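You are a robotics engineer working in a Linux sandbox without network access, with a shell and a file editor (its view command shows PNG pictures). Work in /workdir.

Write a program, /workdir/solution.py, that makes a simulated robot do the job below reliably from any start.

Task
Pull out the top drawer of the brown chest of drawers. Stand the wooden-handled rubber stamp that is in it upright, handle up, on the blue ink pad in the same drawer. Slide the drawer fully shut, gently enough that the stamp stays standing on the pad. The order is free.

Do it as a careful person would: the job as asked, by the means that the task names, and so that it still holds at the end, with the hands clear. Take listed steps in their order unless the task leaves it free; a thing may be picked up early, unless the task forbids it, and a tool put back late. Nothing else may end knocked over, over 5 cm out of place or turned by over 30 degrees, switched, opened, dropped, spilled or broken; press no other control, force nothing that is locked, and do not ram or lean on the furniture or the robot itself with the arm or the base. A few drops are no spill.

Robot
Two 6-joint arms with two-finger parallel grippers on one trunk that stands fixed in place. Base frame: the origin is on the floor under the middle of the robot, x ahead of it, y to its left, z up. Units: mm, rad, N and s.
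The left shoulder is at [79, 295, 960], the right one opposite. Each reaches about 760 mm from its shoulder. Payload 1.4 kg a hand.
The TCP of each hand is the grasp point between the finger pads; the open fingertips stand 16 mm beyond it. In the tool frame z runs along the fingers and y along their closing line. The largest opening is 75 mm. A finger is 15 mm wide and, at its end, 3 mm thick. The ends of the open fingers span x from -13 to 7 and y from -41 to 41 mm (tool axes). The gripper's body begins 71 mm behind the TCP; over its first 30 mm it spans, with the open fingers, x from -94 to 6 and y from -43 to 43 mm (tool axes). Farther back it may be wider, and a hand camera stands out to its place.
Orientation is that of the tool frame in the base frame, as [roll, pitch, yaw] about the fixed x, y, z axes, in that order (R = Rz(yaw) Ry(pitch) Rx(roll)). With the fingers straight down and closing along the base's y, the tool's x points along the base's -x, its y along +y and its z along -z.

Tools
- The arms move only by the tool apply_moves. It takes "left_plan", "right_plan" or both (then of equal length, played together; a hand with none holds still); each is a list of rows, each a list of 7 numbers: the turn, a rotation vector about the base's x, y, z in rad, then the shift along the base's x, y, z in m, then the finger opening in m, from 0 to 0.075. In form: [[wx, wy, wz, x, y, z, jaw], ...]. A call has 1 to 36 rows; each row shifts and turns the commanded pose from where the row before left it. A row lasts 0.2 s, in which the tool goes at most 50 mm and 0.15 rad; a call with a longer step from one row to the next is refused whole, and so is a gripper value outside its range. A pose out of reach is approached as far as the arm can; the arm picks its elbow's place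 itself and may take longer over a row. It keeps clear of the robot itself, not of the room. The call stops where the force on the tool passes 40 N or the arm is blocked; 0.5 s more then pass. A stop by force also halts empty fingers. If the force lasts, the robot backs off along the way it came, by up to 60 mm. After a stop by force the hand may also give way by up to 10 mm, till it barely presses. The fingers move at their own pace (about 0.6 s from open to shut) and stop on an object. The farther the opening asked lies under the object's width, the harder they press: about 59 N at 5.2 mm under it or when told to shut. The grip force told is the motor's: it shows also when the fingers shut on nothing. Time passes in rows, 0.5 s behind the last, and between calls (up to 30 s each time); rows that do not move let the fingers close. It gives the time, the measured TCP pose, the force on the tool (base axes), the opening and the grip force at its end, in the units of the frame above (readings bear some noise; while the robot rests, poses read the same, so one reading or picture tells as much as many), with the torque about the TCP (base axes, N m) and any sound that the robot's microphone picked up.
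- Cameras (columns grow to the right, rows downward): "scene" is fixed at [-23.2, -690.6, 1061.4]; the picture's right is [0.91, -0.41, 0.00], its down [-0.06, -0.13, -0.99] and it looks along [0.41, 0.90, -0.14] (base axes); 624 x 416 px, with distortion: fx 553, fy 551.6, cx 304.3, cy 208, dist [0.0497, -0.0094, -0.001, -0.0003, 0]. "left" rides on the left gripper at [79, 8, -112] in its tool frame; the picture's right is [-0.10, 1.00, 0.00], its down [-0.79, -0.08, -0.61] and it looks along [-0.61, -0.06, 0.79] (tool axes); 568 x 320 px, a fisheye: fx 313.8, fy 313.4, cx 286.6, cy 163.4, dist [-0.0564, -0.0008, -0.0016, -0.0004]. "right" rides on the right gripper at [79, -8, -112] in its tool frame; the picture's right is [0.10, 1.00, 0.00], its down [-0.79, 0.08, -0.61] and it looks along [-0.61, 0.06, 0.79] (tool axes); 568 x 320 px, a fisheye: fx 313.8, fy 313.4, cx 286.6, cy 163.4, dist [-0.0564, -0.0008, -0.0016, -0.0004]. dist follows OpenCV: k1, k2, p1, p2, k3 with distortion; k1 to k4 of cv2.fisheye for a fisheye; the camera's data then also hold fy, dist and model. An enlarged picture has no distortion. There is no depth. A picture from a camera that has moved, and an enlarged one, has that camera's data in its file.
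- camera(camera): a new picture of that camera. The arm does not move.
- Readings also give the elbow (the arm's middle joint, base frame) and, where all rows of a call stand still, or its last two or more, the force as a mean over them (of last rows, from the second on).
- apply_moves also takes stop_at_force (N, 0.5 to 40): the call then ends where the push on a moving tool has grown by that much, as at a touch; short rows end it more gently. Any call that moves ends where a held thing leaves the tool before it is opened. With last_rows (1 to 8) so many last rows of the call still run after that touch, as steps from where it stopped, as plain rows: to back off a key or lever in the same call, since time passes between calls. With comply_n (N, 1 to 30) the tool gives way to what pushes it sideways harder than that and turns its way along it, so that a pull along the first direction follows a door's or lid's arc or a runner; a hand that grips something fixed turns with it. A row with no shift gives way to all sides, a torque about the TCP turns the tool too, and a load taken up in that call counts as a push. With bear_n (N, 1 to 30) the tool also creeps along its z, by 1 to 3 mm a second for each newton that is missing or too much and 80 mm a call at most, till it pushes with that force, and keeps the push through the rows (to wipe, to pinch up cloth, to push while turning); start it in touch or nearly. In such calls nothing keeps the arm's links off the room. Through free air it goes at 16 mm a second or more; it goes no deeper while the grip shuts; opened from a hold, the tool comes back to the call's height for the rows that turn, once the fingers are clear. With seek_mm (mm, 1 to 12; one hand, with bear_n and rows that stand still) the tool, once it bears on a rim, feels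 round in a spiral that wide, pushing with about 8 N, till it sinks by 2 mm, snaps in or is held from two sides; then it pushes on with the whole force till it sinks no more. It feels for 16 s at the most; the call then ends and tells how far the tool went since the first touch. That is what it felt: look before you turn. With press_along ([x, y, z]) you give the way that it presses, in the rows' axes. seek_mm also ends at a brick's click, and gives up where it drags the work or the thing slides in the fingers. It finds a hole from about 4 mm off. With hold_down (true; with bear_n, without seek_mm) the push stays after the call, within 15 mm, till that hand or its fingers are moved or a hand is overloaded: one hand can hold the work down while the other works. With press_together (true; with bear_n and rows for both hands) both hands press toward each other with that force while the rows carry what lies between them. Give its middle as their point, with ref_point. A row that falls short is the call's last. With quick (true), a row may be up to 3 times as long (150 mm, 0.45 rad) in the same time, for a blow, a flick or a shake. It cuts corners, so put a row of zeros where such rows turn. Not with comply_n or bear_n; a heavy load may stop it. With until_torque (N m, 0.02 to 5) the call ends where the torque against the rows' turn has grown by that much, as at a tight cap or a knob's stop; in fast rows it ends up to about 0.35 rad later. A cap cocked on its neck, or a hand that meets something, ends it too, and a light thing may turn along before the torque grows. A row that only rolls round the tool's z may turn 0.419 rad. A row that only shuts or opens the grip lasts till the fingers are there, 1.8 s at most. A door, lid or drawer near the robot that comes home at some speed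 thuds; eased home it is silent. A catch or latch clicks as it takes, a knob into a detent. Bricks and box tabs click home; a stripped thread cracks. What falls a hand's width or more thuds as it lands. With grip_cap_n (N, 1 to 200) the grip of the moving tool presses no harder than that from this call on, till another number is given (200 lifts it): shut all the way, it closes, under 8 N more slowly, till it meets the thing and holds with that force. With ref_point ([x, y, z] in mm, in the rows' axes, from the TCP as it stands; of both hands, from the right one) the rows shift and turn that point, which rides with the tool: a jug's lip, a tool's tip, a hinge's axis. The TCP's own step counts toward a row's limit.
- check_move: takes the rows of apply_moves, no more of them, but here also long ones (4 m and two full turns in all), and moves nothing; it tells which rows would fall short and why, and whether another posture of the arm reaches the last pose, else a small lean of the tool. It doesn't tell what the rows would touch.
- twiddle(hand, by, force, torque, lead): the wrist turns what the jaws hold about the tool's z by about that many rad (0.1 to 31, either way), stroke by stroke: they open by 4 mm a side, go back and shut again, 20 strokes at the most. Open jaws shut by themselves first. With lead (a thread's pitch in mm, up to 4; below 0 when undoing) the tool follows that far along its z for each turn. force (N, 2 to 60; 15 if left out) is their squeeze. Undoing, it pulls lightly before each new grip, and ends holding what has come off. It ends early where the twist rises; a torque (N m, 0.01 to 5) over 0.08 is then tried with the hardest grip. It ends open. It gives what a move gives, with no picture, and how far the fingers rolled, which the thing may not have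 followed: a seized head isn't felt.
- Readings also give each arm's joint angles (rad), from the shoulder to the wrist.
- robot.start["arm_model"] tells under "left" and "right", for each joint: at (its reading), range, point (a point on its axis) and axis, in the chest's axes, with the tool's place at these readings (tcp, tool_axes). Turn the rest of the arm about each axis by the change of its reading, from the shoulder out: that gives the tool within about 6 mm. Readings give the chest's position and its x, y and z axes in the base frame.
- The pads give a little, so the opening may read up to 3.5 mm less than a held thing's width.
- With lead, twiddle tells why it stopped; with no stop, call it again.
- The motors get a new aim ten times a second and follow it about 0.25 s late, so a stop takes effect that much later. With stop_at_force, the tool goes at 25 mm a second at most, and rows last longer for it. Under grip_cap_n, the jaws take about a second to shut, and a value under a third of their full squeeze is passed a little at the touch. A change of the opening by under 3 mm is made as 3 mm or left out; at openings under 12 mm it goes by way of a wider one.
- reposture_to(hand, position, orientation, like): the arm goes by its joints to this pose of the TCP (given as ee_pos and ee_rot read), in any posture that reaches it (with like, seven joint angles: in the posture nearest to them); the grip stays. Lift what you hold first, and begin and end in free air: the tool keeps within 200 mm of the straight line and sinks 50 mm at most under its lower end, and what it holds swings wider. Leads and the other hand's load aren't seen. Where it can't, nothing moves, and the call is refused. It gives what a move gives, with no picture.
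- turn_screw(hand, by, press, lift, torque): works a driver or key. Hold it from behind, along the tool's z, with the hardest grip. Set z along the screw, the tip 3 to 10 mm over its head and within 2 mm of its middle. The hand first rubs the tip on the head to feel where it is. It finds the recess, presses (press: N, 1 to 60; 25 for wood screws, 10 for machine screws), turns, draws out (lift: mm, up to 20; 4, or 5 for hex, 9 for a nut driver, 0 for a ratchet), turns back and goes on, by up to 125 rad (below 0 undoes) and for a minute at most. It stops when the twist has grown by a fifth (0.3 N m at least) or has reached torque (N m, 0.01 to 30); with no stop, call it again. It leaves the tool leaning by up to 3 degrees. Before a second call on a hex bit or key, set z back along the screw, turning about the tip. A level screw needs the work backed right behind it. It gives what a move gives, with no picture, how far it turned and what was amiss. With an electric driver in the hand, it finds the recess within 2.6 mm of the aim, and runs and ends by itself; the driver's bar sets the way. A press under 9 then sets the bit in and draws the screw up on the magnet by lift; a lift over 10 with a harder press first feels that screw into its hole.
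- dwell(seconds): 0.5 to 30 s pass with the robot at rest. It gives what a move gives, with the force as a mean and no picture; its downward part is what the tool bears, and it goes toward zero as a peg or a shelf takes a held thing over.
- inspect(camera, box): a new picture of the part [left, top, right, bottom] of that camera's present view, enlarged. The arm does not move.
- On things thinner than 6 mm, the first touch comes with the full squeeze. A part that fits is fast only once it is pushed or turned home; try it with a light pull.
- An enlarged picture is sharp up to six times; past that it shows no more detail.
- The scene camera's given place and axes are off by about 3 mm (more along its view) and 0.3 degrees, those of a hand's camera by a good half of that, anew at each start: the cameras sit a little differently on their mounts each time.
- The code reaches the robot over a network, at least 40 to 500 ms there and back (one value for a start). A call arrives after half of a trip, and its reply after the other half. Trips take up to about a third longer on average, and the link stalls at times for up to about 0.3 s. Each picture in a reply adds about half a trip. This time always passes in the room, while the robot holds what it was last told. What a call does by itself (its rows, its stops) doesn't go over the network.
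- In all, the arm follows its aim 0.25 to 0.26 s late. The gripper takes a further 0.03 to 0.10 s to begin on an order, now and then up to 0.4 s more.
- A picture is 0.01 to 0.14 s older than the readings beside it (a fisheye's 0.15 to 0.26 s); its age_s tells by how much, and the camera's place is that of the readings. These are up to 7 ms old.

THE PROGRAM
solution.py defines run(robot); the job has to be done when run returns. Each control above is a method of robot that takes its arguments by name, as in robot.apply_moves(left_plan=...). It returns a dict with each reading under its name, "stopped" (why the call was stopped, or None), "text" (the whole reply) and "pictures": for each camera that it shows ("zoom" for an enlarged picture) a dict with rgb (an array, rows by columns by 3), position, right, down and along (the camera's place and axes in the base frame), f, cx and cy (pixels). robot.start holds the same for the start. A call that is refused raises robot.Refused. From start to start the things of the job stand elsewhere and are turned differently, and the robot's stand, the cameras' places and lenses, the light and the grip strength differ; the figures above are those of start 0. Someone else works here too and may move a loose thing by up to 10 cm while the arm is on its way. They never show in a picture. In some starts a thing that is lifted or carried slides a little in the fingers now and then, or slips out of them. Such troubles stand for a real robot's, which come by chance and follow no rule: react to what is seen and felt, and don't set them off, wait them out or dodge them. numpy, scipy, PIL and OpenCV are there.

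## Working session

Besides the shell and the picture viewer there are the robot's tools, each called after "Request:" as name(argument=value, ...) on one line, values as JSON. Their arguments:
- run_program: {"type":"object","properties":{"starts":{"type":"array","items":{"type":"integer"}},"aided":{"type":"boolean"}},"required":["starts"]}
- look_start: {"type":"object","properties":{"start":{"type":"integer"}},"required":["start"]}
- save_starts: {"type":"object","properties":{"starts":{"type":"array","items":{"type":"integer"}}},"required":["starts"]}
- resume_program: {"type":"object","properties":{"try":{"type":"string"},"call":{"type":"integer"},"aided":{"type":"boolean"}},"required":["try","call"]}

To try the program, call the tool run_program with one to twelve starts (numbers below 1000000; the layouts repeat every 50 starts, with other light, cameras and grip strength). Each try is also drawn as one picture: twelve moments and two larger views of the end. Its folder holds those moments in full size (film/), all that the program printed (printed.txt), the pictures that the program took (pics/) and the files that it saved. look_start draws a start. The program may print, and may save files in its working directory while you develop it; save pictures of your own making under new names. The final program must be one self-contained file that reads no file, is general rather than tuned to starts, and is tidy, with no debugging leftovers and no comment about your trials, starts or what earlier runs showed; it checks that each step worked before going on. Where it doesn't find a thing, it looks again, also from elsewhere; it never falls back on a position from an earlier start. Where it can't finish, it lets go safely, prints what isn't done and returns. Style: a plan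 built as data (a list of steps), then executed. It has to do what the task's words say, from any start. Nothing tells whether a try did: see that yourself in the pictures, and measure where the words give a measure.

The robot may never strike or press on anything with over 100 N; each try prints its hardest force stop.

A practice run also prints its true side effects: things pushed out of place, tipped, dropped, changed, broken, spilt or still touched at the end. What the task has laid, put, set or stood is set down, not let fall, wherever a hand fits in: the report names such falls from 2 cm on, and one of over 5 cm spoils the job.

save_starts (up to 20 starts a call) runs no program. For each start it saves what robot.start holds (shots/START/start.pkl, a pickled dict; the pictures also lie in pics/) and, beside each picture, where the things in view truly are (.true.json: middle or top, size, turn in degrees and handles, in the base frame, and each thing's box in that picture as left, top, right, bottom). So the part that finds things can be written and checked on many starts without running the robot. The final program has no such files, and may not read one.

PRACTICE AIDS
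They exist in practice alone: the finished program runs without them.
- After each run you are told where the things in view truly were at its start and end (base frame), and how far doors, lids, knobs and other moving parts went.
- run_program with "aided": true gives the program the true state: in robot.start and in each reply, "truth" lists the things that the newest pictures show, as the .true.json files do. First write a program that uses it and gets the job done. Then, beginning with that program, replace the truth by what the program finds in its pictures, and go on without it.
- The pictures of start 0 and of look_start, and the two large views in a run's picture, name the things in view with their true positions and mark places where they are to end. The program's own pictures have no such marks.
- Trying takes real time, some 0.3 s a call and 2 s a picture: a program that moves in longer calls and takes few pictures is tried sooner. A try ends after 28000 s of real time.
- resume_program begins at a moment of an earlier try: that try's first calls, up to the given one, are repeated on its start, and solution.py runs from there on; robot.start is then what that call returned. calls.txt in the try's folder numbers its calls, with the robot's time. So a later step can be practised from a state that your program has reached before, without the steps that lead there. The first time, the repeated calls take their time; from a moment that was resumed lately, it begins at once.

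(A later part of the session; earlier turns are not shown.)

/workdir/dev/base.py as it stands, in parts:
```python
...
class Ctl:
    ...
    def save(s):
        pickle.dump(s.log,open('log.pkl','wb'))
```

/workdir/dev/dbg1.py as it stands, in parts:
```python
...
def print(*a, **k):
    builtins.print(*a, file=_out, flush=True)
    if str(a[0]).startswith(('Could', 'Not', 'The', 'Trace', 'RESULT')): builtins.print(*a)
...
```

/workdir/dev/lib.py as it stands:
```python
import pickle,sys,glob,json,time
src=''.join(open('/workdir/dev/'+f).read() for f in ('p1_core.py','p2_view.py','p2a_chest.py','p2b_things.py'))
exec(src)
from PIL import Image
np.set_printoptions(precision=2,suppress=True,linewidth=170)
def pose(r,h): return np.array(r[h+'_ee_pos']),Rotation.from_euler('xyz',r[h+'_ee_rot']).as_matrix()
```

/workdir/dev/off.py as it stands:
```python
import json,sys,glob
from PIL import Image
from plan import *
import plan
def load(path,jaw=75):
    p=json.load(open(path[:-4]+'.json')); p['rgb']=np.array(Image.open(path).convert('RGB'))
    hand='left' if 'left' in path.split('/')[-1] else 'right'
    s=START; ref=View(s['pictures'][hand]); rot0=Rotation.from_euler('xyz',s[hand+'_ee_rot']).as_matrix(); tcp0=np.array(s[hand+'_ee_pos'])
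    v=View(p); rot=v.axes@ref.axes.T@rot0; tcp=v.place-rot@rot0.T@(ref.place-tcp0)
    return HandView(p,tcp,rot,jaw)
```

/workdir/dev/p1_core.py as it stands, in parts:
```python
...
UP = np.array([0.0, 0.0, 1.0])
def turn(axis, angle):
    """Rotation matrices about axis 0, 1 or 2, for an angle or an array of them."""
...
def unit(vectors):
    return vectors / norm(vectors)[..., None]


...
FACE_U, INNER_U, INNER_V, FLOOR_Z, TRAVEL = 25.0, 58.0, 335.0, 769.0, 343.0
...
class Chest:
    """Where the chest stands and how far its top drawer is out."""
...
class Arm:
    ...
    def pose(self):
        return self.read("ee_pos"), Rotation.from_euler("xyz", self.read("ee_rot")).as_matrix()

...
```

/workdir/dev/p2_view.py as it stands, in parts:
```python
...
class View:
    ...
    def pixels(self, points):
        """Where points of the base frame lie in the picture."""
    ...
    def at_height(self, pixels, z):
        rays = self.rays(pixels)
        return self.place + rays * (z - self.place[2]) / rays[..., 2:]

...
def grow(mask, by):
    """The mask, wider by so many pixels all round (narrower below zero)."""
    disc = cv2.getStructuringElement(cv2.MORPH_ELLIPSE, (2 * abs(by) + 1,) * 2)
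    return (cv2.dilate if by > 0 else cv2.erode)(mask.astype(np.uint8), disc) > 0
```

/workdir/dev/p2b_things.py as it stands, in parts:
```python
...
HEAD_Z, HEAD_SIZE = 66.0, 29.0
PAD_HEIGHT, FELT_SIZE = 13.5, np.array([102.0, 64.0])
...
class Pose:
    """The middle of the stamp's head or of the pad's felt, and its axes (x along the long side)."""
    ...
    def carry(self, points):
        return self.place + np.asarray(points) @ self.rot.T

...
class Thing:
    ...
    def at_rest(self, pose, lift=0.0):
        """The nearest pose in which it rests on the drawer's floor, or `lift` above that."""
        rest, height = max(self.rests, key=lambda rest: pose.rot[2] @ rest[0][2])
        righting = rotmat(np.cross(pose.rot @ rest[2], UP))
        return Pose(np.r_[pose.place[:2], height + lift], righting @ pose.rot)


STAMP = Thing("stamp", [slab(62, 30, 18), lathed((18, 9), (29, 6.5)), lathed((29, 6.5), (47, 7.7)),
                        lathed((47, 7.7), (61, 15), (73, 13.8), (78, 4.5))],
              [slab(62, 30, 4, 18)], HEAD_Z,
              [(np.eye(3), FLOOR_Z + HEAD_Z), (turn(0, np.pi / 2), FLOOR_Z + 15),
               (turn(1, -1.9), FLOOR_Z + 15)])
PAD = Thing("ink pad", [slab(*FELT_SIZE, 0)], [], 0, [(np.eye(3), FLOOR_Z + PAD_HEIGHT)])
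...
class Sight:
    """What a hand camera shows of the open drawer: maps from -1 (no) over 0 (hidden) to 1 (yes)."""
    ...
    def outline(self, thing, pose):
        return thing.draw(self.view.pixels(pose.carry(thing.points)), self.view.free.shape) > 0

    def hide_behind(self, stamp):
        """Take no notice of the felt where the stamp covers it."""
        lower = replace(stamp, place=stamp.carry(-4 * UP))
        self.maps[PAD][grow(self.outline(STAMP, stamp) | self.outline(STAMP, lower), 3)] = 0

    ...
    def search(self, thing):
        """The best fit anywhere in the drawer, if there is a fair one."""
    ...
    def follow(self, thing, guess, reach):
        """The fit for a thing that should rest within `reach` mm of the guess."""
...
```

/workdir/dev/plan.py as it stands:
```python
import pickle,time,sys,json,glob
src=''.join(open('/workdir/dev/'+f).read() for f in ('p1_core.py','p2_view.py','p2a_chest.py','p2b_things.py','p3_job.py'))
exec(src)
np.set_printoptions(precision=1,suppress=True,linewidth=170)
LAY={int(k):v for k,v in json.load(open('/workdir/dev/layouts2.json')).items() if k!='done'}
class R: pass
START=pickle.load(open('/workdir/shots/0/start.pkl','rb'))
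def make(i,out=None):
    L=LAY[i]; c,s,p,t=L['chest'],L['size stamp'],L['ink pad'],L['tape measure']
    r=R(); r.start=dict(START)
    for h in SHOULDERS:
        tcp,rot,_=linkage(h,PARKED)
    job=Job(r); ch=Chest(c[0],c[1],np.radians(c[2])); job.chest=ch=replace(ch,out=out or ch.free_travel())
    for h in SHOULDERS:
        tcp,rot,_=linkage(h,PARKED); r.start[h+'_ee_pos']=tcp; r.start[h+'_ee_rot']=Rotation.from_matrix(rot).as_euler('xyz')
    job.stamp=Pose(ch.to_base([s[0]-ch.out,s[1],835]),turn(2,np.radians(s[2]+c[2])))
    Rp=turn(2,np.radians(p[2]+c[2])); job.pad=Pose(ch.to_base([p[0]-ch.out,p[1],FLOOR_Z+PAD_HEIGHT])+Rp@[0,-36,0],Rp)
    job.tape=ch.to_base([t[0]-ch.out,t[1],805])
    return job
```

View /tmp/m.png

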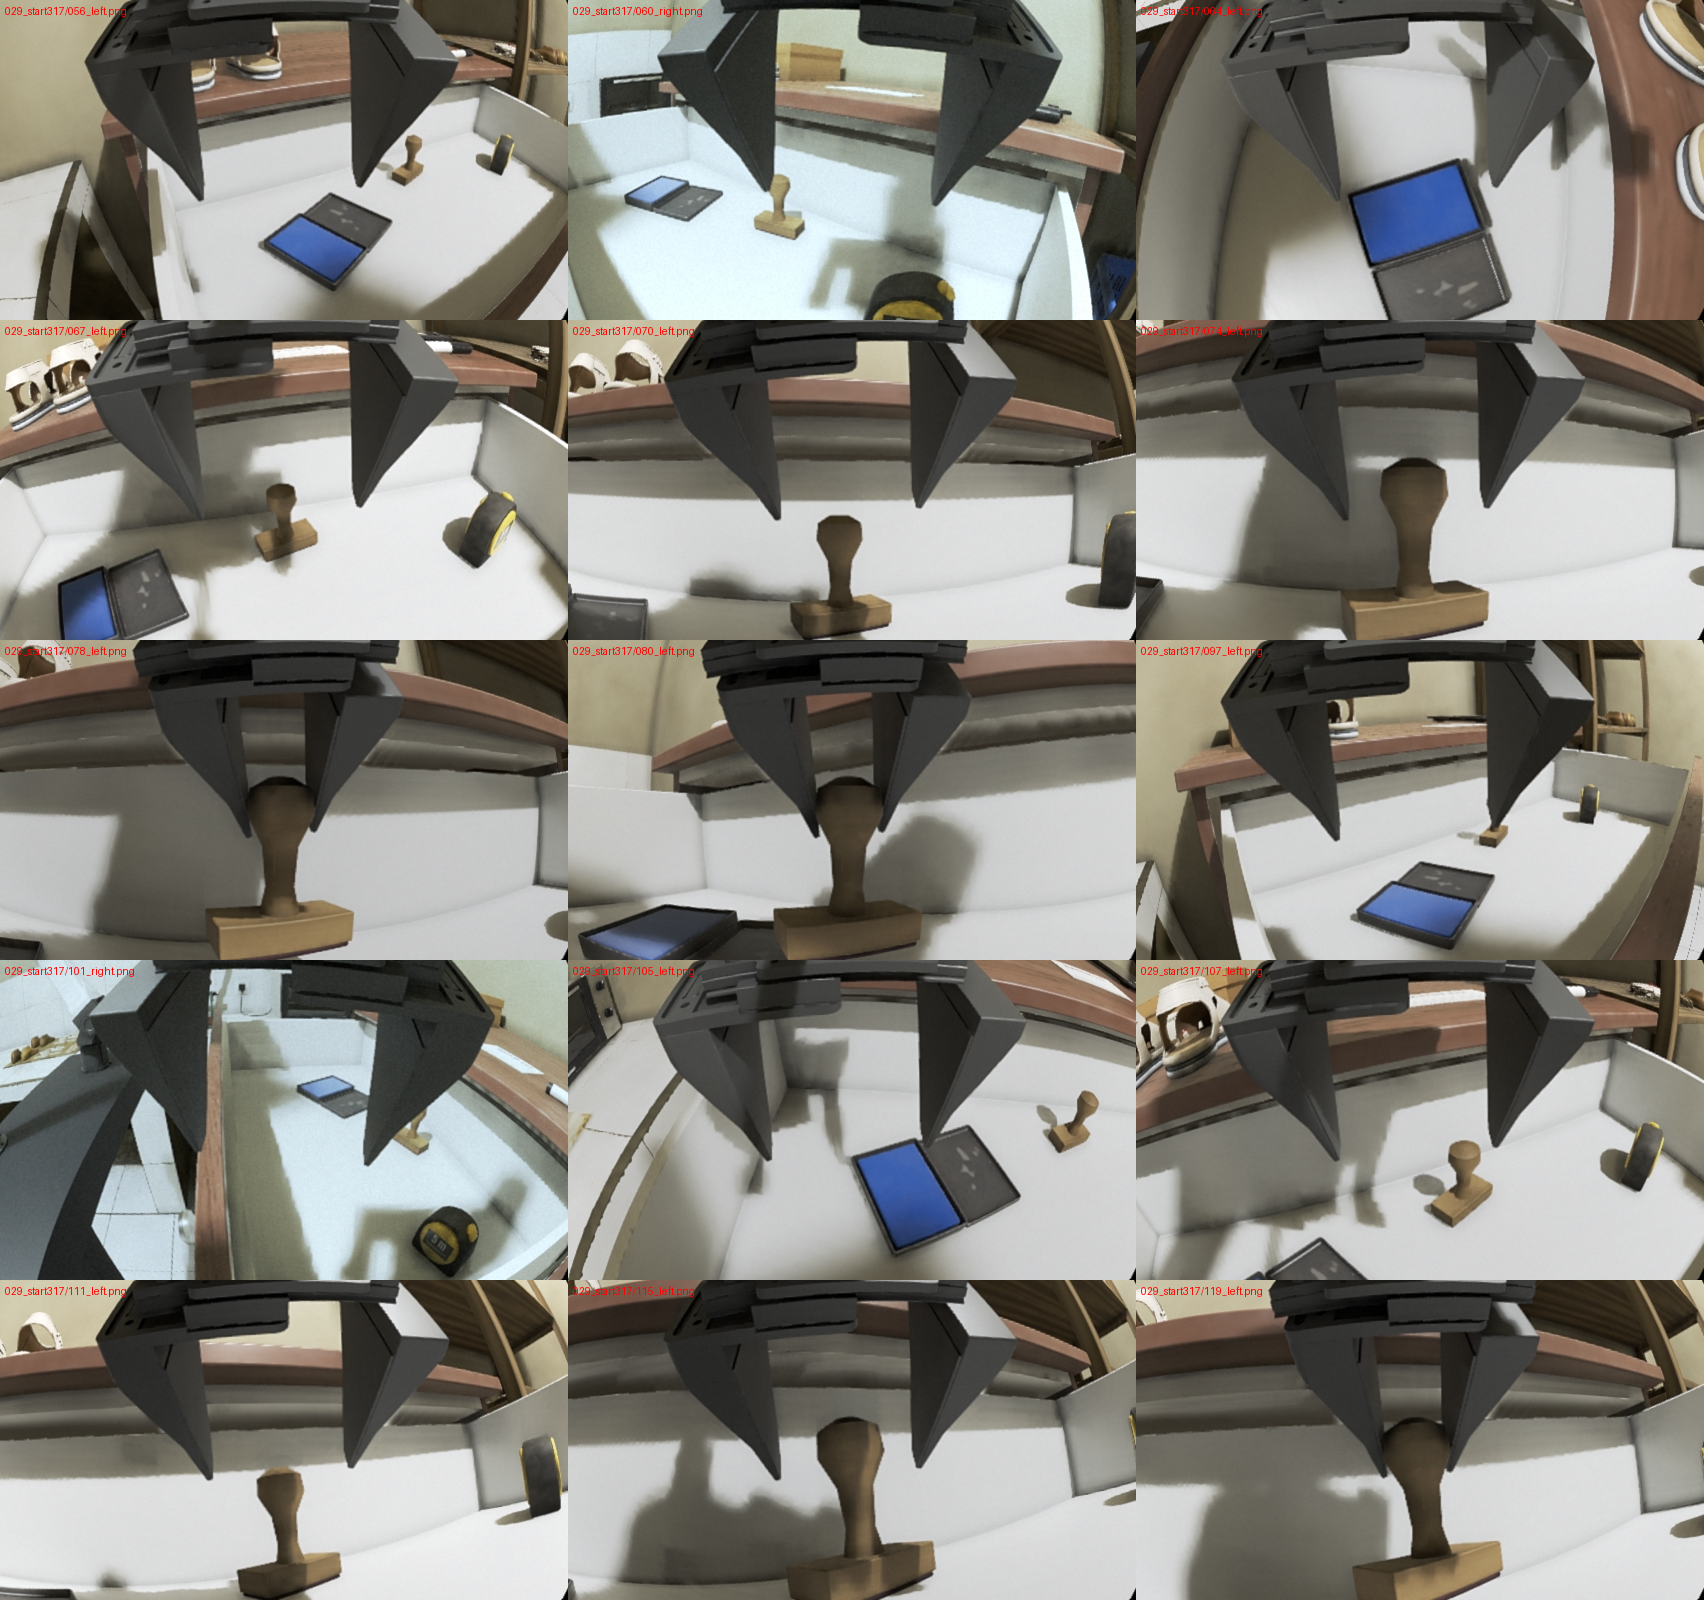

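```bash
cd /workdir/dev; cat > t45.py <<'E'
from off import *
ch=Chest(635,100,0,343)
v=load('/workdir/runs/029_start317/pics/080_left.png',29); s=Sight(v,ch)
Rp=turn(2,np.radians(-154)); pad=Pose(np.array([911-343,257,FLOOR_Z+PAD_HEIGHT])+Rp@[0,-36,0],Rp)
f=s.follow(PAD,pad,30); print(f.match,f.shown,f.oddity,f.pose.place-pad.place)
f2=s.search(PAD); print(f2 and (f2.match,f2.shown,f2.oddity,f2.pose.place-pad.place))
im=v.rgb.copy(); m=np.dstack([(s.maps[PAD]*127+128).astype(np.uint8)]*3)
o=s.outline(PAD,f.pose); e=o&~grow(o,-1); m[e]=(255,0,0)
Image.fromarray(np.vstack([im[:80,350:],m[:80,350:]])[::-1,::-1]).resize((218*5,160*5),0).save('/tmp/m.png')
print(v.rgb[10:60:4,470])
E
python t45.py; cat t42.py | head -40
```

```text
0.4946444510562333 0.9940573466052592 1.53698641630567 [ 3.3  9.2 -5.2]
(np.float64(0.6079245283018868), np.float64(0.2591355188974734), np.float64(0.1703874752025548), array([-35.7, -46.3,  -3.2]))
[[103 119 161]
 [ 92 105 139]
 [ 68  75  96]
 [ 55  60  69]
 [ 54  58  64]
 [ 54  57  63]
 [ 54  58  63]
 [ 55  58  64]
 [ 56  59  65]
 [ 56  59  65]
 [ 57  60  64]
 [ 25  24  22]
 [210 211 212]]
import sys
from data import *
D=[d for d in load('02[2456]_start*') if any(k in d['tag'] for k in ('see_stamp','see_held','check_stamp'))]
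D=D[int(sys.argv[2])::2]
R={}
for d in D:
    e=d['e']; g=Pose(*e['stamp']); t=d['truth'].get('size stamp')
    if not t: continue
    if 'see_held' in d['tag']:
        s=Sight(d['view'],d['chest'],g); f=s.in_hand(g)
    elif 'check' in d['tag']:
        s=Sight(d['view'],d['chest']); f=s.follow(STAMP,g,45)
    else:
        s=Sight(d['view'],d['chest'],g); f=s.follow(STAMP,g,30)
    R[d['id']]=(d['tag'].split('/')[2],f.match,f.shown,f.pose.place,f.pose.carry(-27*UP)-t['centre'],t['tilt'])
pickle.dump(R,open(f'/tmp/{sys.argv[1]}{sys.argv[2]}.pkl','wb'))
```

View /tmp/m.png

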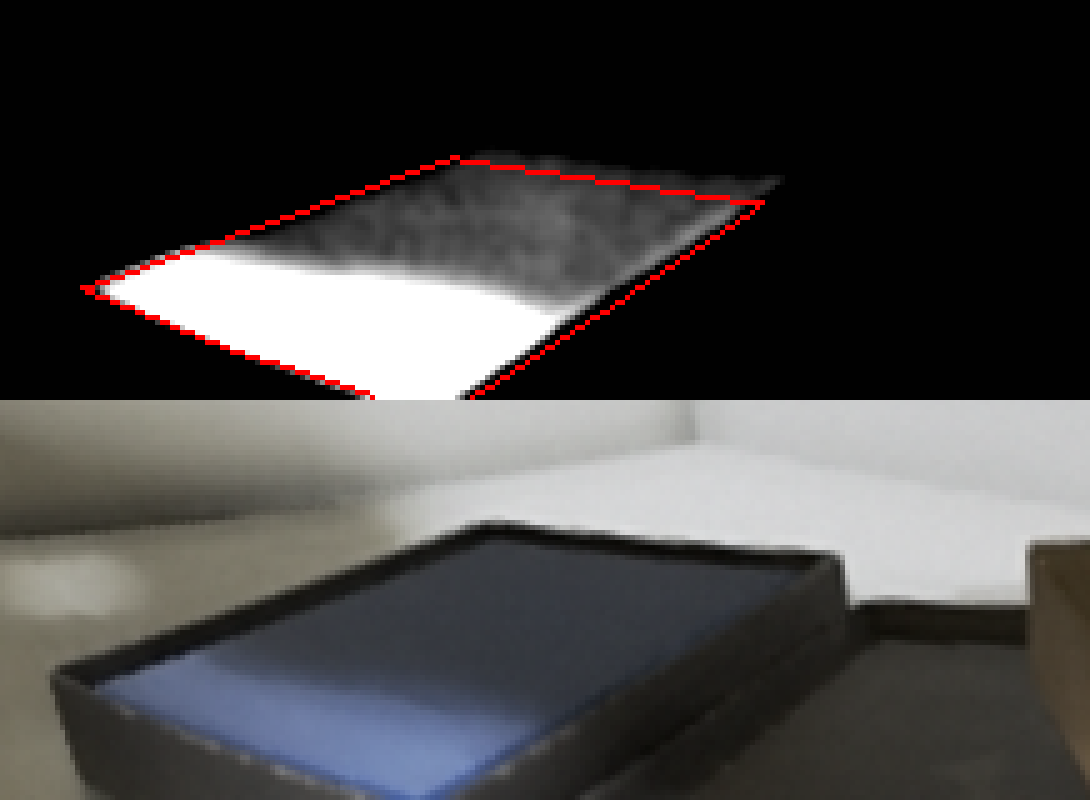

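```bash
cd /workdir/dev; cat data.py; cat t43.py; cat > t46.py <<'E'
import sys
from data import *
D=[d for d in load('02[24567]_start*') if 'check_stamp' in d['tag']]
E1=[];E2=[]
for d in D:
    e=d['e']; t=d['truth'].get('size stamp'); p=d['truth'].get('ink pad')
    if not t or not p or t['centre'][2]<815: continue
    g=Pose(*e['stamp']); P=Pose(*e['pad'])
    s=Sight(d['view'],d['chest']); f=s.follow(STAMP,g,45); s.hide_behind(f.pose)
    pf=s.follow(PAD,PAD.at_rest(replace(P,place=P.place+f.pose.place-g.place)),30); pad=pf.pose
    Rp=turn(2,np.radians(p['turn'] if 'turn' in p else p['yaw'])); c=np.array(p['centre'])+Rp@[0,-36,0]
    rel=(np.array(t['centre'])-c)[:2]
    foot=f.pose.carry(-HEAD_Z*UP); foot2=s.view.at_height(s.view.pixels(foot),pad.place[2])
    ray=unit(foot-s.view.place); h=unit(ray[:2])
    a=(foot-pad.place)[:2]-rel; b=(foot2-pad.place)[:2]-rel
    E1.append(a@h);E2.append(b@h)
    print(d['id'],round(pf.match,2),round(pf.shown,2),'elev',round(np.degrees(np.arcsin(-ray[2]))),'true',rel@Rp[:2,:2],'err',round(a@h,1),round(b@h,1))
print(np.mean(E1),np.std(E1),np.mean(E2),np.std(E2))
E
python t46.py
```

```text
from lib import *
def load(pattern):
    out=[]
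    for f in sorted(glob.glob(f'/workdir/runs/{pattern}/log.pkl')):
        L=pickle.load(open(f,'rb'))
        for i,e in enumerate(L):
            tag,r=e[:2]
            if 'left_ee_pos' in r: m=r
            for h,p in r.get('pictures',{}).items():
                if h in SHOULDERS and len(e)>2 and e[2]['chest'] and 'look' in tag.split('/')[:2]:
                    tr={t['name']:t for t in r.get('truth',[])}
                    out.append(dict(id=f.split('/')[-2].replace('start','')+f':{i+1}',view=HandView(p,*pose(m,h),m[h+'_grip_width']),chest=Chest(*e[2]['chest']),truth=tr,jaw=m[h+'_grip_width'],hand=h,tag=tag,e=e[2]))
    return out
def sheet(ims,nc,name='m',labels=None,flip=True,scale=1):
    h,w=ims[0].shape[:2]; h,w=int(h*scale),int(w*scale); W=np.zeros((h*((len(ims)+nc-1)//nc),w*nc,3),np.uint8)
    for j,im in enumerate(ims):
        if im.ndim==2: im=np.dstack([im]*3)
        im=cv2.resize(np.ascontiguousarray(im[::-1,::-1] if flip else im),(w,h),interpolation=cv2.INTER_AREA if scale<1 else cv2.INTER_LINEAR)
        if labels: cv2.putText(im,labels[j],(3,12),0,0.42,(255,0,0),1)
        W[(j//nc)*h:(j//nc+1)*h,(j%nc)*w:(j%nc+1)*w]=im
    Image.fromarray(W).save(f'/workdir/pics/{name}.png')
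import pickle,numpy as np,sys
np.set_printoptions(precision=2,suppress=True,linewidth=170)
A,B=({**pickle.load(open(f'/tmp/{k}0.pkl','rb')),**pickle.load(open(f'/tmp/{k}1.pkl','rb'))} for k in sys.argv[1:3])
for R in (A,B):
    print(len(R),'match',np.percentile([r[1] for r in R.values() if r[2]>.3],[1,3,10,50]),'shown',np.percentile([r[2] for r in R.values()],[1,3,10,50]),'err',np.percentile([np.linalg.norm(r[4]) for r in R.values()],[50,90,99]))
for k in sorted(A):
    a,b=A[k],B[k]
    if np.linalg.norm(a[3]-b[3])>3 or min(a[1],b[1])<0.7: print(k,a[0],np.array([a[1],a[2],b[1],b[2]]),a[4],b[4],a[5])
022_1:98 0.91 0.5 elev 46 true [ 2.12 -2.89] err -6.4 -0.7
022_21:72 0.9 0.49 elev 69 true [-1.35 -1.03] err -0.8 -0.2
022_24:69 0.87 0.54 elev 80 true [-6.46  1.13] err 0.1 -1.6
022_26:78 0.84 0.54 elev 83 true [-3.15  0.8 ] err 3.1 3.3
022_27:83 0.96 0.67 elev 82 true [21.02 18.03] err 1.7 2.3
022_27:114 0.92 0.54 elev 78 true [0.04 2.  ] err 3.3 3.1
022_4:63 0.89 0.41 elev 34 true [11.9  1.6] err -1.1 -0.6
024_50:79 0.95 0.5 elev 82 true [ 3.27 -1.94] err 1.4 1.8
024_52:82 0.95 0.51 elev 69 true [0.43 1.12] err 3.9 5.5
024_53:97 0.93 0.53 elev 57 true [0.22 3.44] err 1.0 1.8
024_57:82 0.88 0.55 elev 81 true [ 1.53 -0.74] err 3.2 2.2
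024_59:84 0.94 0.55 elev 82 true [ 2.5  -2.97] err -0.5 -0.0
024_67:75 0.95 0.6 elev 55 true [-19.35   3.16] err -2.3 1.7
024_73:72 0.88 0.45 elev 45 true [8.17 9.14] err 4.3 -0.5
024_78:168 0.88 0.44 elev 59 true [-11.28  -0.57] err -1.2 1.2
025_110:74 0.95 0.53 elev 70 true [-3.19 -3.89] err 1.5 1.6
025_111:92 0.94 0.49 elev 68 true [-1.52 -2.6 ] err -2.0 -0.8
025_112:87 0.96 0.53 elev 81 true [2.41 1.95] err 0.3 0.9
025_113:73 0.94 0.5 elev 56 true [ 2.81 -1.55] err -0.4 1.1
025_114:82 0.92 0.54 elev 75 true [-3.51 -2.43] err 1.3 -1.5
025_115:77 0.94 0.48 elev 81 true [-0.55  0.66] err -0.5 -0.1
025_116:81 0.93 0.54 elev 82 true [-0.67 -2.05] err -1.6 -0.9
025_119:72 0.95 0.39 elev 46 true [1.7  6.32] err -3.1 0.4
025_122:128 0.9 0.54 elev 82 true [ 1.65 -0.98] err -0.3 0.1
025_125:98 0.96 0.54 elev 81 true [-0.6   0.89] err -1.4 -0.6
025_128:192 0.95 0.46 elev 75 true [-6.  0.] err -0.4 0.2
025_129:82 0.95 0.5 elev 44 true [-2.29 -0.05] err 2.3 1.7
026_154:105 0.77 0.32 elev 36 true [27.95  9.95] err 5.8 1.0
026_156:113 0.81 0.44 elev 59 true [-1.73 -2.6 ] err -0.7 -2.1
026_160:73 0.95 0.53 elev 81 true [ 1.   -2.31] err -0.7 -0.1
026_170:82 0.95 0.59 elev 45 true [-3.49  1.74] err 0.2 3.6
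026_171:89 0.95 0.51 elev 81 true [1. 1.] err 0.7 1.2
026_177:348 0.92 0.51 elev 80 true [-0.09 -0.67] err -0.0 0.4
027_154:99 0.92 0.43 elev 35 true [ 7.42 -0.85] err -4.5 2.8
027_177:153 0.91 0.53 elev 70 true [0.2  3.35] err 4.0 4.2
027_201:106 0.91 0.48 elev 46 true [-2.83 -0.77] err -6.5 -1.6
027_217:79 0.96 0.83 elev 68 true [88.45  0.65] err -0.4 0.7
027_217:126 0.93 0.55 elev 82 true [-2.37  3.78] err -0.7 -0.1
027_223:80 0.58 1.0 elev 82 true [37.93 22.2 ] err 2.6 2.7
027_223:115 0.85 0.43 elev 50 true [ 1.99 -0.95] err -1.7 -2.1
027_228:72 0.98 0.48 elev 76 true [-7.  2.] err 6.5 5.5
0.249120902310644 2.7569144762602256 0.9119124068779716 1.8740399972347543
```

```bash
cd /workdir; grep -l blocked runs/02[2-7]*/out.txt; for f in $(grep -l blocked runs/02[2-7]*/out.txt); do echo == $f; grep -B8 -m1 blocked $f | cut -c1-190; done; echo; for f in runs/025_start11[0-6]/out.txt; do echo == $f; grep -B1 ease_out $f | cut -c1-170; done
```

```text
runs/024_start73/out.txt
runs/027_start177/out.txt
== runs/024_start73/out.txt
  27 t=74 r slide/move_drawer/open_drawer n=3 at [ 349.6 -135.3  890.7] off [-95.4   3.6  -1.3] F [18.8 -0.7  0.4] w 29.8  
  28 t=76 r slide/move_drawer/open_drawer n=3 at [ 348.9 -135.4  890.5] off [-96.1   3.5  -1.5] F [16.7 -2.1 -0.3] w 29.8  
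  29 t=77 r slide/move_drawer/open_drawer n=3 at [ 346.1 -135.3  890.4] off [-98.9   3.6  -1.6] F [17.3 -1.   1.2] w 29.8  
  30 t=79 r slide/ease_out/move_drawer n=4 at [ 344.3 -134.9  890.5] off [-100.7    4.    -1.5] F [15.4 -1.7 -0.7] w 29.8  
  31 t=80 r slide/ease_out/move_drawer n=4 at [ 342.8 -134.8  890.2] off [-102.2    4.1   -1.8] F [14.9 -1.  -0.6] w 30.0  
  32 t=82 r slide/ease_out/move_drawer n=4 at [ 336.3 -135.7  888.9] off [-108.7    3.2   -3.1] F [16.5 -2.3 -0.7] w 30.0  
  33 t=84 r slide/ease_out/move_drawer n=4 at [ 325.4 -135.8  888.9] off [-119.6    3.1   -3.1] F [15.5  0.  -0.1] w 30.2  
  34 t=85 r slide/ease_out/move_drawer n=4 at [ 320.3 -135.2  889.3] off [-124.7    3.7   -2.7] F [24.2 -0.5  0.2] w 30.0  
  35 t=87 r slide/ease_out/move_drawer n=4 at [ 331.  -136.4  891.2] off [-114.     2.5   -0.8] F [ 2.9 -0.4  2.3] w 30.0 stopped in row 4 (right hand): the arm was blocked (hand on somethin
== runs/027_start177/out.txt
  42 t=122 l slide/move_drawer/open_drawer n=3 at [301.7 114.3 894.7] off [-141.5   -6.3    2.7] F [15.3 -0.9  0.6] w 29.9  
  43 t=124 l slide/move_drawer/open_drawer n=3 at [301.3 113.8 894.6] off [-141.9   -6.8    2.6] F [15.4  1.5  2.1] w 29.9  
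  44 t=125 l slide/move_drawer/open_drawer n=3 at [299.1 113.5 894.4] off [-144.1   -7.1    2.4] F [17.4 -2.   1.2] w 30.1  
  45 t=128 l slide/ease_out/move_drawer n=9 at [295.4 113.4 894.6] off [-147.8   -7.2    2.6] F [14.3 -0.7  0.8] w 30.3  
  46 t=131 l slide/ease_out/move_drawer n=8 at [288.7 113.5 894. ] off [-154.5   -7.1    2. ] F [14.7 -2.4  0.1] w 30.4  
  47 t=133 l slide/ease_out/move_drawer n=8 at [277.6 113.9 893.1] off [-165.6   -6.7    1.1] F [14.9 -0.9  1.5] w 30.6  
  48 t=136 l slide/ease_out/move_drawer n=8 at [270.5 113.6 893.7] off [-172.7   -7.     1.7] F [20.1 -2.7  0.6] w 30.6  
  49 t=138 l slide/ease_out/move_drawer n=8 at [269.3 112.4 893.9] off [-173.9   -8.2    1.9] F [22.9  0.5  0.1] w 30.3  
  50 t=141 l slide/ease_out/move_drawer n=8 at [281.6 115.6 895.2] off [-161.6   -5.     3.2] F [ 0.4 -0.8  0. ] w 29.9 stopped in row 6 (left hand): the arm was blocked (hand on something o

== runs/025_start110/out.txt
  26 t=67 l slide/move_drawer/open_drawer n=3 at [300.2 109.1 889.7] off [-136.5    8.8   -2.3] F [18.5  3.6  3. ] w 31.1  
  27 t=70 l slide/ease_out/move_drawer n=9 at [296.8 110.1 889.8] off [-139.9    9.8   -2.2] F [13.4  4.4  1. ] w 30.8  
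  28 t=72 l slide/ease_out/move_drawer n=8 at [290.2 110.8 889.8] off [-146.5   10.5   -2.2] F [16.6  1.5  3. ] w 30.8  
  29 t=74 l slide/ease_out/move_drawer n=8 at [282.6 111.5 890.2] off [-154.1   11.2   -1.8] F [17.6  3.1  1.7] w 30.5  
  30 t=77 l slide/ease_out/move_drawer n=8 at [282.3 112.  889.5] off [-154.4   11.7   -2.5] F [25.2  4.4  1.5] w 30.8  
== runs/025_start111/out.txt
  24 t=65 r slide/move_drawer/open_drawer n=6 at [ 288.8 -127.6  890.1] off [-173.     2.    -1.9] F [15.8 -1.3  1.4] w 30.1  
  25 t=67 r slide/ease_out/move_drawer n=9 at [ 287.3 -127.4  889.8] off [-174.5    2.2   -2.2] F [15.1 -4.   2. ] w 30.1  
  26 t=70 r slide/ease_out/move_drawer n=8 at [ 282.9 -127.6  890. ] off [-178.9    2.    -2. ] F [15.6 -0.4  1.7] w 29.9  
  27 t=72 r slide/ease_out/move_drawer n=8 at [ 277.1 -127.4  889.5] off [-184.7    2.2   -2.5] F [12.6 -2.4 -0.2] w 29.9  
  28 t=75 r slide/ease_out/move_drawer n=8 at [ 271.1 -127.4  889.9] off [-190.7    2.2   -2.1] F [16.4 -1.6  1.6] w 29.9  
  29 t=77 r slide/ease_out/move_drawer n=8 at [ 267.7 -127.1  889.7] off [-194.1    2.5   -2.3] F [22.7 -3.3  1.2] w 29.9  
  30 t=80 r slide/ease_out/move_drawer n=8 at [ 265.8 -127.4  888.9] off [-196.     2.2   -3.1] F [26.2 -3.2 -0.1] w 29.9  
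== runs/025_start112/out.txt
  41 t=102 l slide/move_drawer/open_drawer n=3 at [347.8 118.7 889.8] off [-96.1  -1.2  -2.2] F [16.8 -0.8  1. ] w 30.1  
  42 t=105 l slide/ease_out/move_drawer n=9 at [345.1 118.8 889.5] off [-98.8  -1.1  -2.5] F [11.8  2.2 -0.7] w 29.9  
  43 t=107 l slide/ease_out/move_drawer n=9 at [342.3 118.7 889.6] off [-101.6   -1.2   -2.4] F [15.4  1.3  0.7] w 29.9  
  44 t=110 l slide/ease_out/move_drawer n=9 at [338.  118.8 889.6] off [-105.9   -1.1   -2.4] F [15.5  1.   1. ] w 29.9  
  45 t=112 l slide/ease_out/move_drawer n=8 at [330.9 118.9 888.9] off [-113.    -1.    -3.1] F [16.7  1.   0.6] w 30.0  
  46 t=114 l slide/ease_out/move_drawer n=8 at [322.  119.6 888.2] off [-121.9   -0.3   -3.8] F [19.  -0.9  1.1] w 30.0  
  47 t=116 l slide/ease_out/move_drawer n=8 at [321.  118.9 888.7] off [-122.9   -1.    -3.3] F [28.4 -0.6  1. ] w 29.9  
== runs/025_start113/out.txt
  28 t=67 l slide/move_drawer/open_drawer n=4 at [242.7 134.5 890.4] off [-206.6   -0.1   -1.6] F [15.4  0.7  1.5] w 30.1  
  29 t=69 l slide/ease_out/move_drawer n=9 at [240.9 134.8 890.1] off [-208.4    0.2   -1.9] F [13.4  0.3 -0.5] w 29.9  
  30 t=71 l slide/ease_out/move_drawer n=8 at [237.9 134.6 890.4] off [-211.4   -0.    -1.6] F [15.3 -2.3  0.9] w 29.9  
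  31 t=73 l slide/ease_out/move_drawer n=8 at [234.5 134.8 890.2] off [-214.8    0.2   -1.8] F [13.8 -1.1 -1.2] w 29.9  
  32 t=75 l slide/ease_out/move_drawer n=8 at [228.4 134.8 890.2] off [-220.9    0.2   -1.8] F [14.2 -1.  -1.3] w 29.9  
  33 t=77 l slide/ease_out/move_drawer n=7 at [221.4 134.6 890.3] off [-227.9   -0.    -1.7] F [18.5 -1.5  1.5] w 29.9  
  34 t=79 l slide/ease_out/move_drawer n=7 at [220.4 134.3 890.2] off [-228.9   -0.3   -1.8] F [24.8  0.3  1.5] w 29.9  
== runs/025_start114/out.txt
  37 t=97 l slide/move_drawer/open_drawer n=6 at [239.5 133.7 890.1] off [-203.4   12.7   -1.9] F [15.8  4.3  3.4] w 30.2  
  38 t=99 l slide/ease_out/move_drawer n=8 at [235.6 134.6 890.1] off [-207.3   13.6   -1.9] F [13.8  5.7  3.9] w 30.2  
  39 t=101 l slide/ease_out/move_drawer n=8 at [231.7 135.3 890.3] off [-211.2   14.3   -1.7] F [23.7  4.2  1. ] w 30.2  
  40 t=104 l slide/ease_out/move_drawer n=8 at [231.5 136.  889.5] off [-211.4   15.    -2.5] F [24.4  5.5  2.1] w 30.2  
== runs/025_start115/out.txt
  25 t=66 l slide/move_drawer/open_drawer n=3 at [344.9 152.4 891.7] off [-107.7   -0.6   -0.3] F [17.   2.7 -0.9] w 30.2  
  26 t=69 l slide/ease_out/move_drawer n=9 at [344.2 152.2 891.3] off [-108.4   -0.8   -0.7] F [13.9  2.6  1.3] w 29.9  
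  27 t=71 l slide/ease_out/move_drawer n=9 at [343.4 152.4 891.3] off [-109.2   -0.6   -0.7] F [13.2  3.2 -0.5] w 29.9  
  28 t=74 l slide/ease_out/move_drawer n=9 at [338.6 152.3 891.4] off [-114.    -0.7   -0.6] F [14.4  2.2  0.6] w 29.9  
  29 t=77 l slide/ease_out/move_drawer n=9 at [332.1 152.3 891. ] off [-120.5   -0.7   -1. ] F [13.9  1.2  0.4] w 29.9  
  30 t=79 l slide/ease_out/move_drawer n=9 at [324.5 152.1 891.1] off [-128.1   -0.9   -0.9] F [13.8  3.7 -0.3] w 29.9  
  31 t=82 l slide/ease_out/move_drawer n=9 at [318.7 152.6 890.1] off [-133.9   -0.4   -1.9] F [22.8  1.1  1.2] w 29.9  
  32 t=84 l slide/ease_out/move_drawer n=8 at [318.  151.8 890. ] off [-134.6   -1.2   -2. ] F [28.3  2.4  1.9] w 29.9  
== runs/025_start116/out.txt
  35 t=91 l slide/move_drawer/open_drawer n=3 at [242.2 122.8 891.8] off [-198.7    7.1   -0.2] F [16.1  1.7  0.5] w 30.4  
  36 t=93 l slide/ease_out/move_drawer n=8 at [238.6 123.4 891.6] off [-202.3    7.7   -0.4] F [13.8 -0.9  0.6] w 30.4  
  37 t=95 l slide/ease_out/move_drawer n=8 at [231.8 123.9 891.9] off [-209.1    8.2   -0.1] F [17.  -0.9  0.5] w 30.2  
  38 t=97 l slide/ease_out/move_drawer n=7 at [229.2 124.3 892. ] off [-211.7    8.6    0. ] F [21.9  0.4 -0.8] w 30.2  
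  39 t=99 l slide/ease_out/move_drawer n=8 at [228.7 124.7 891.7] off [-212.2    9.    -0.3] F [24.3  3.2  0.1] w 30.2  
```

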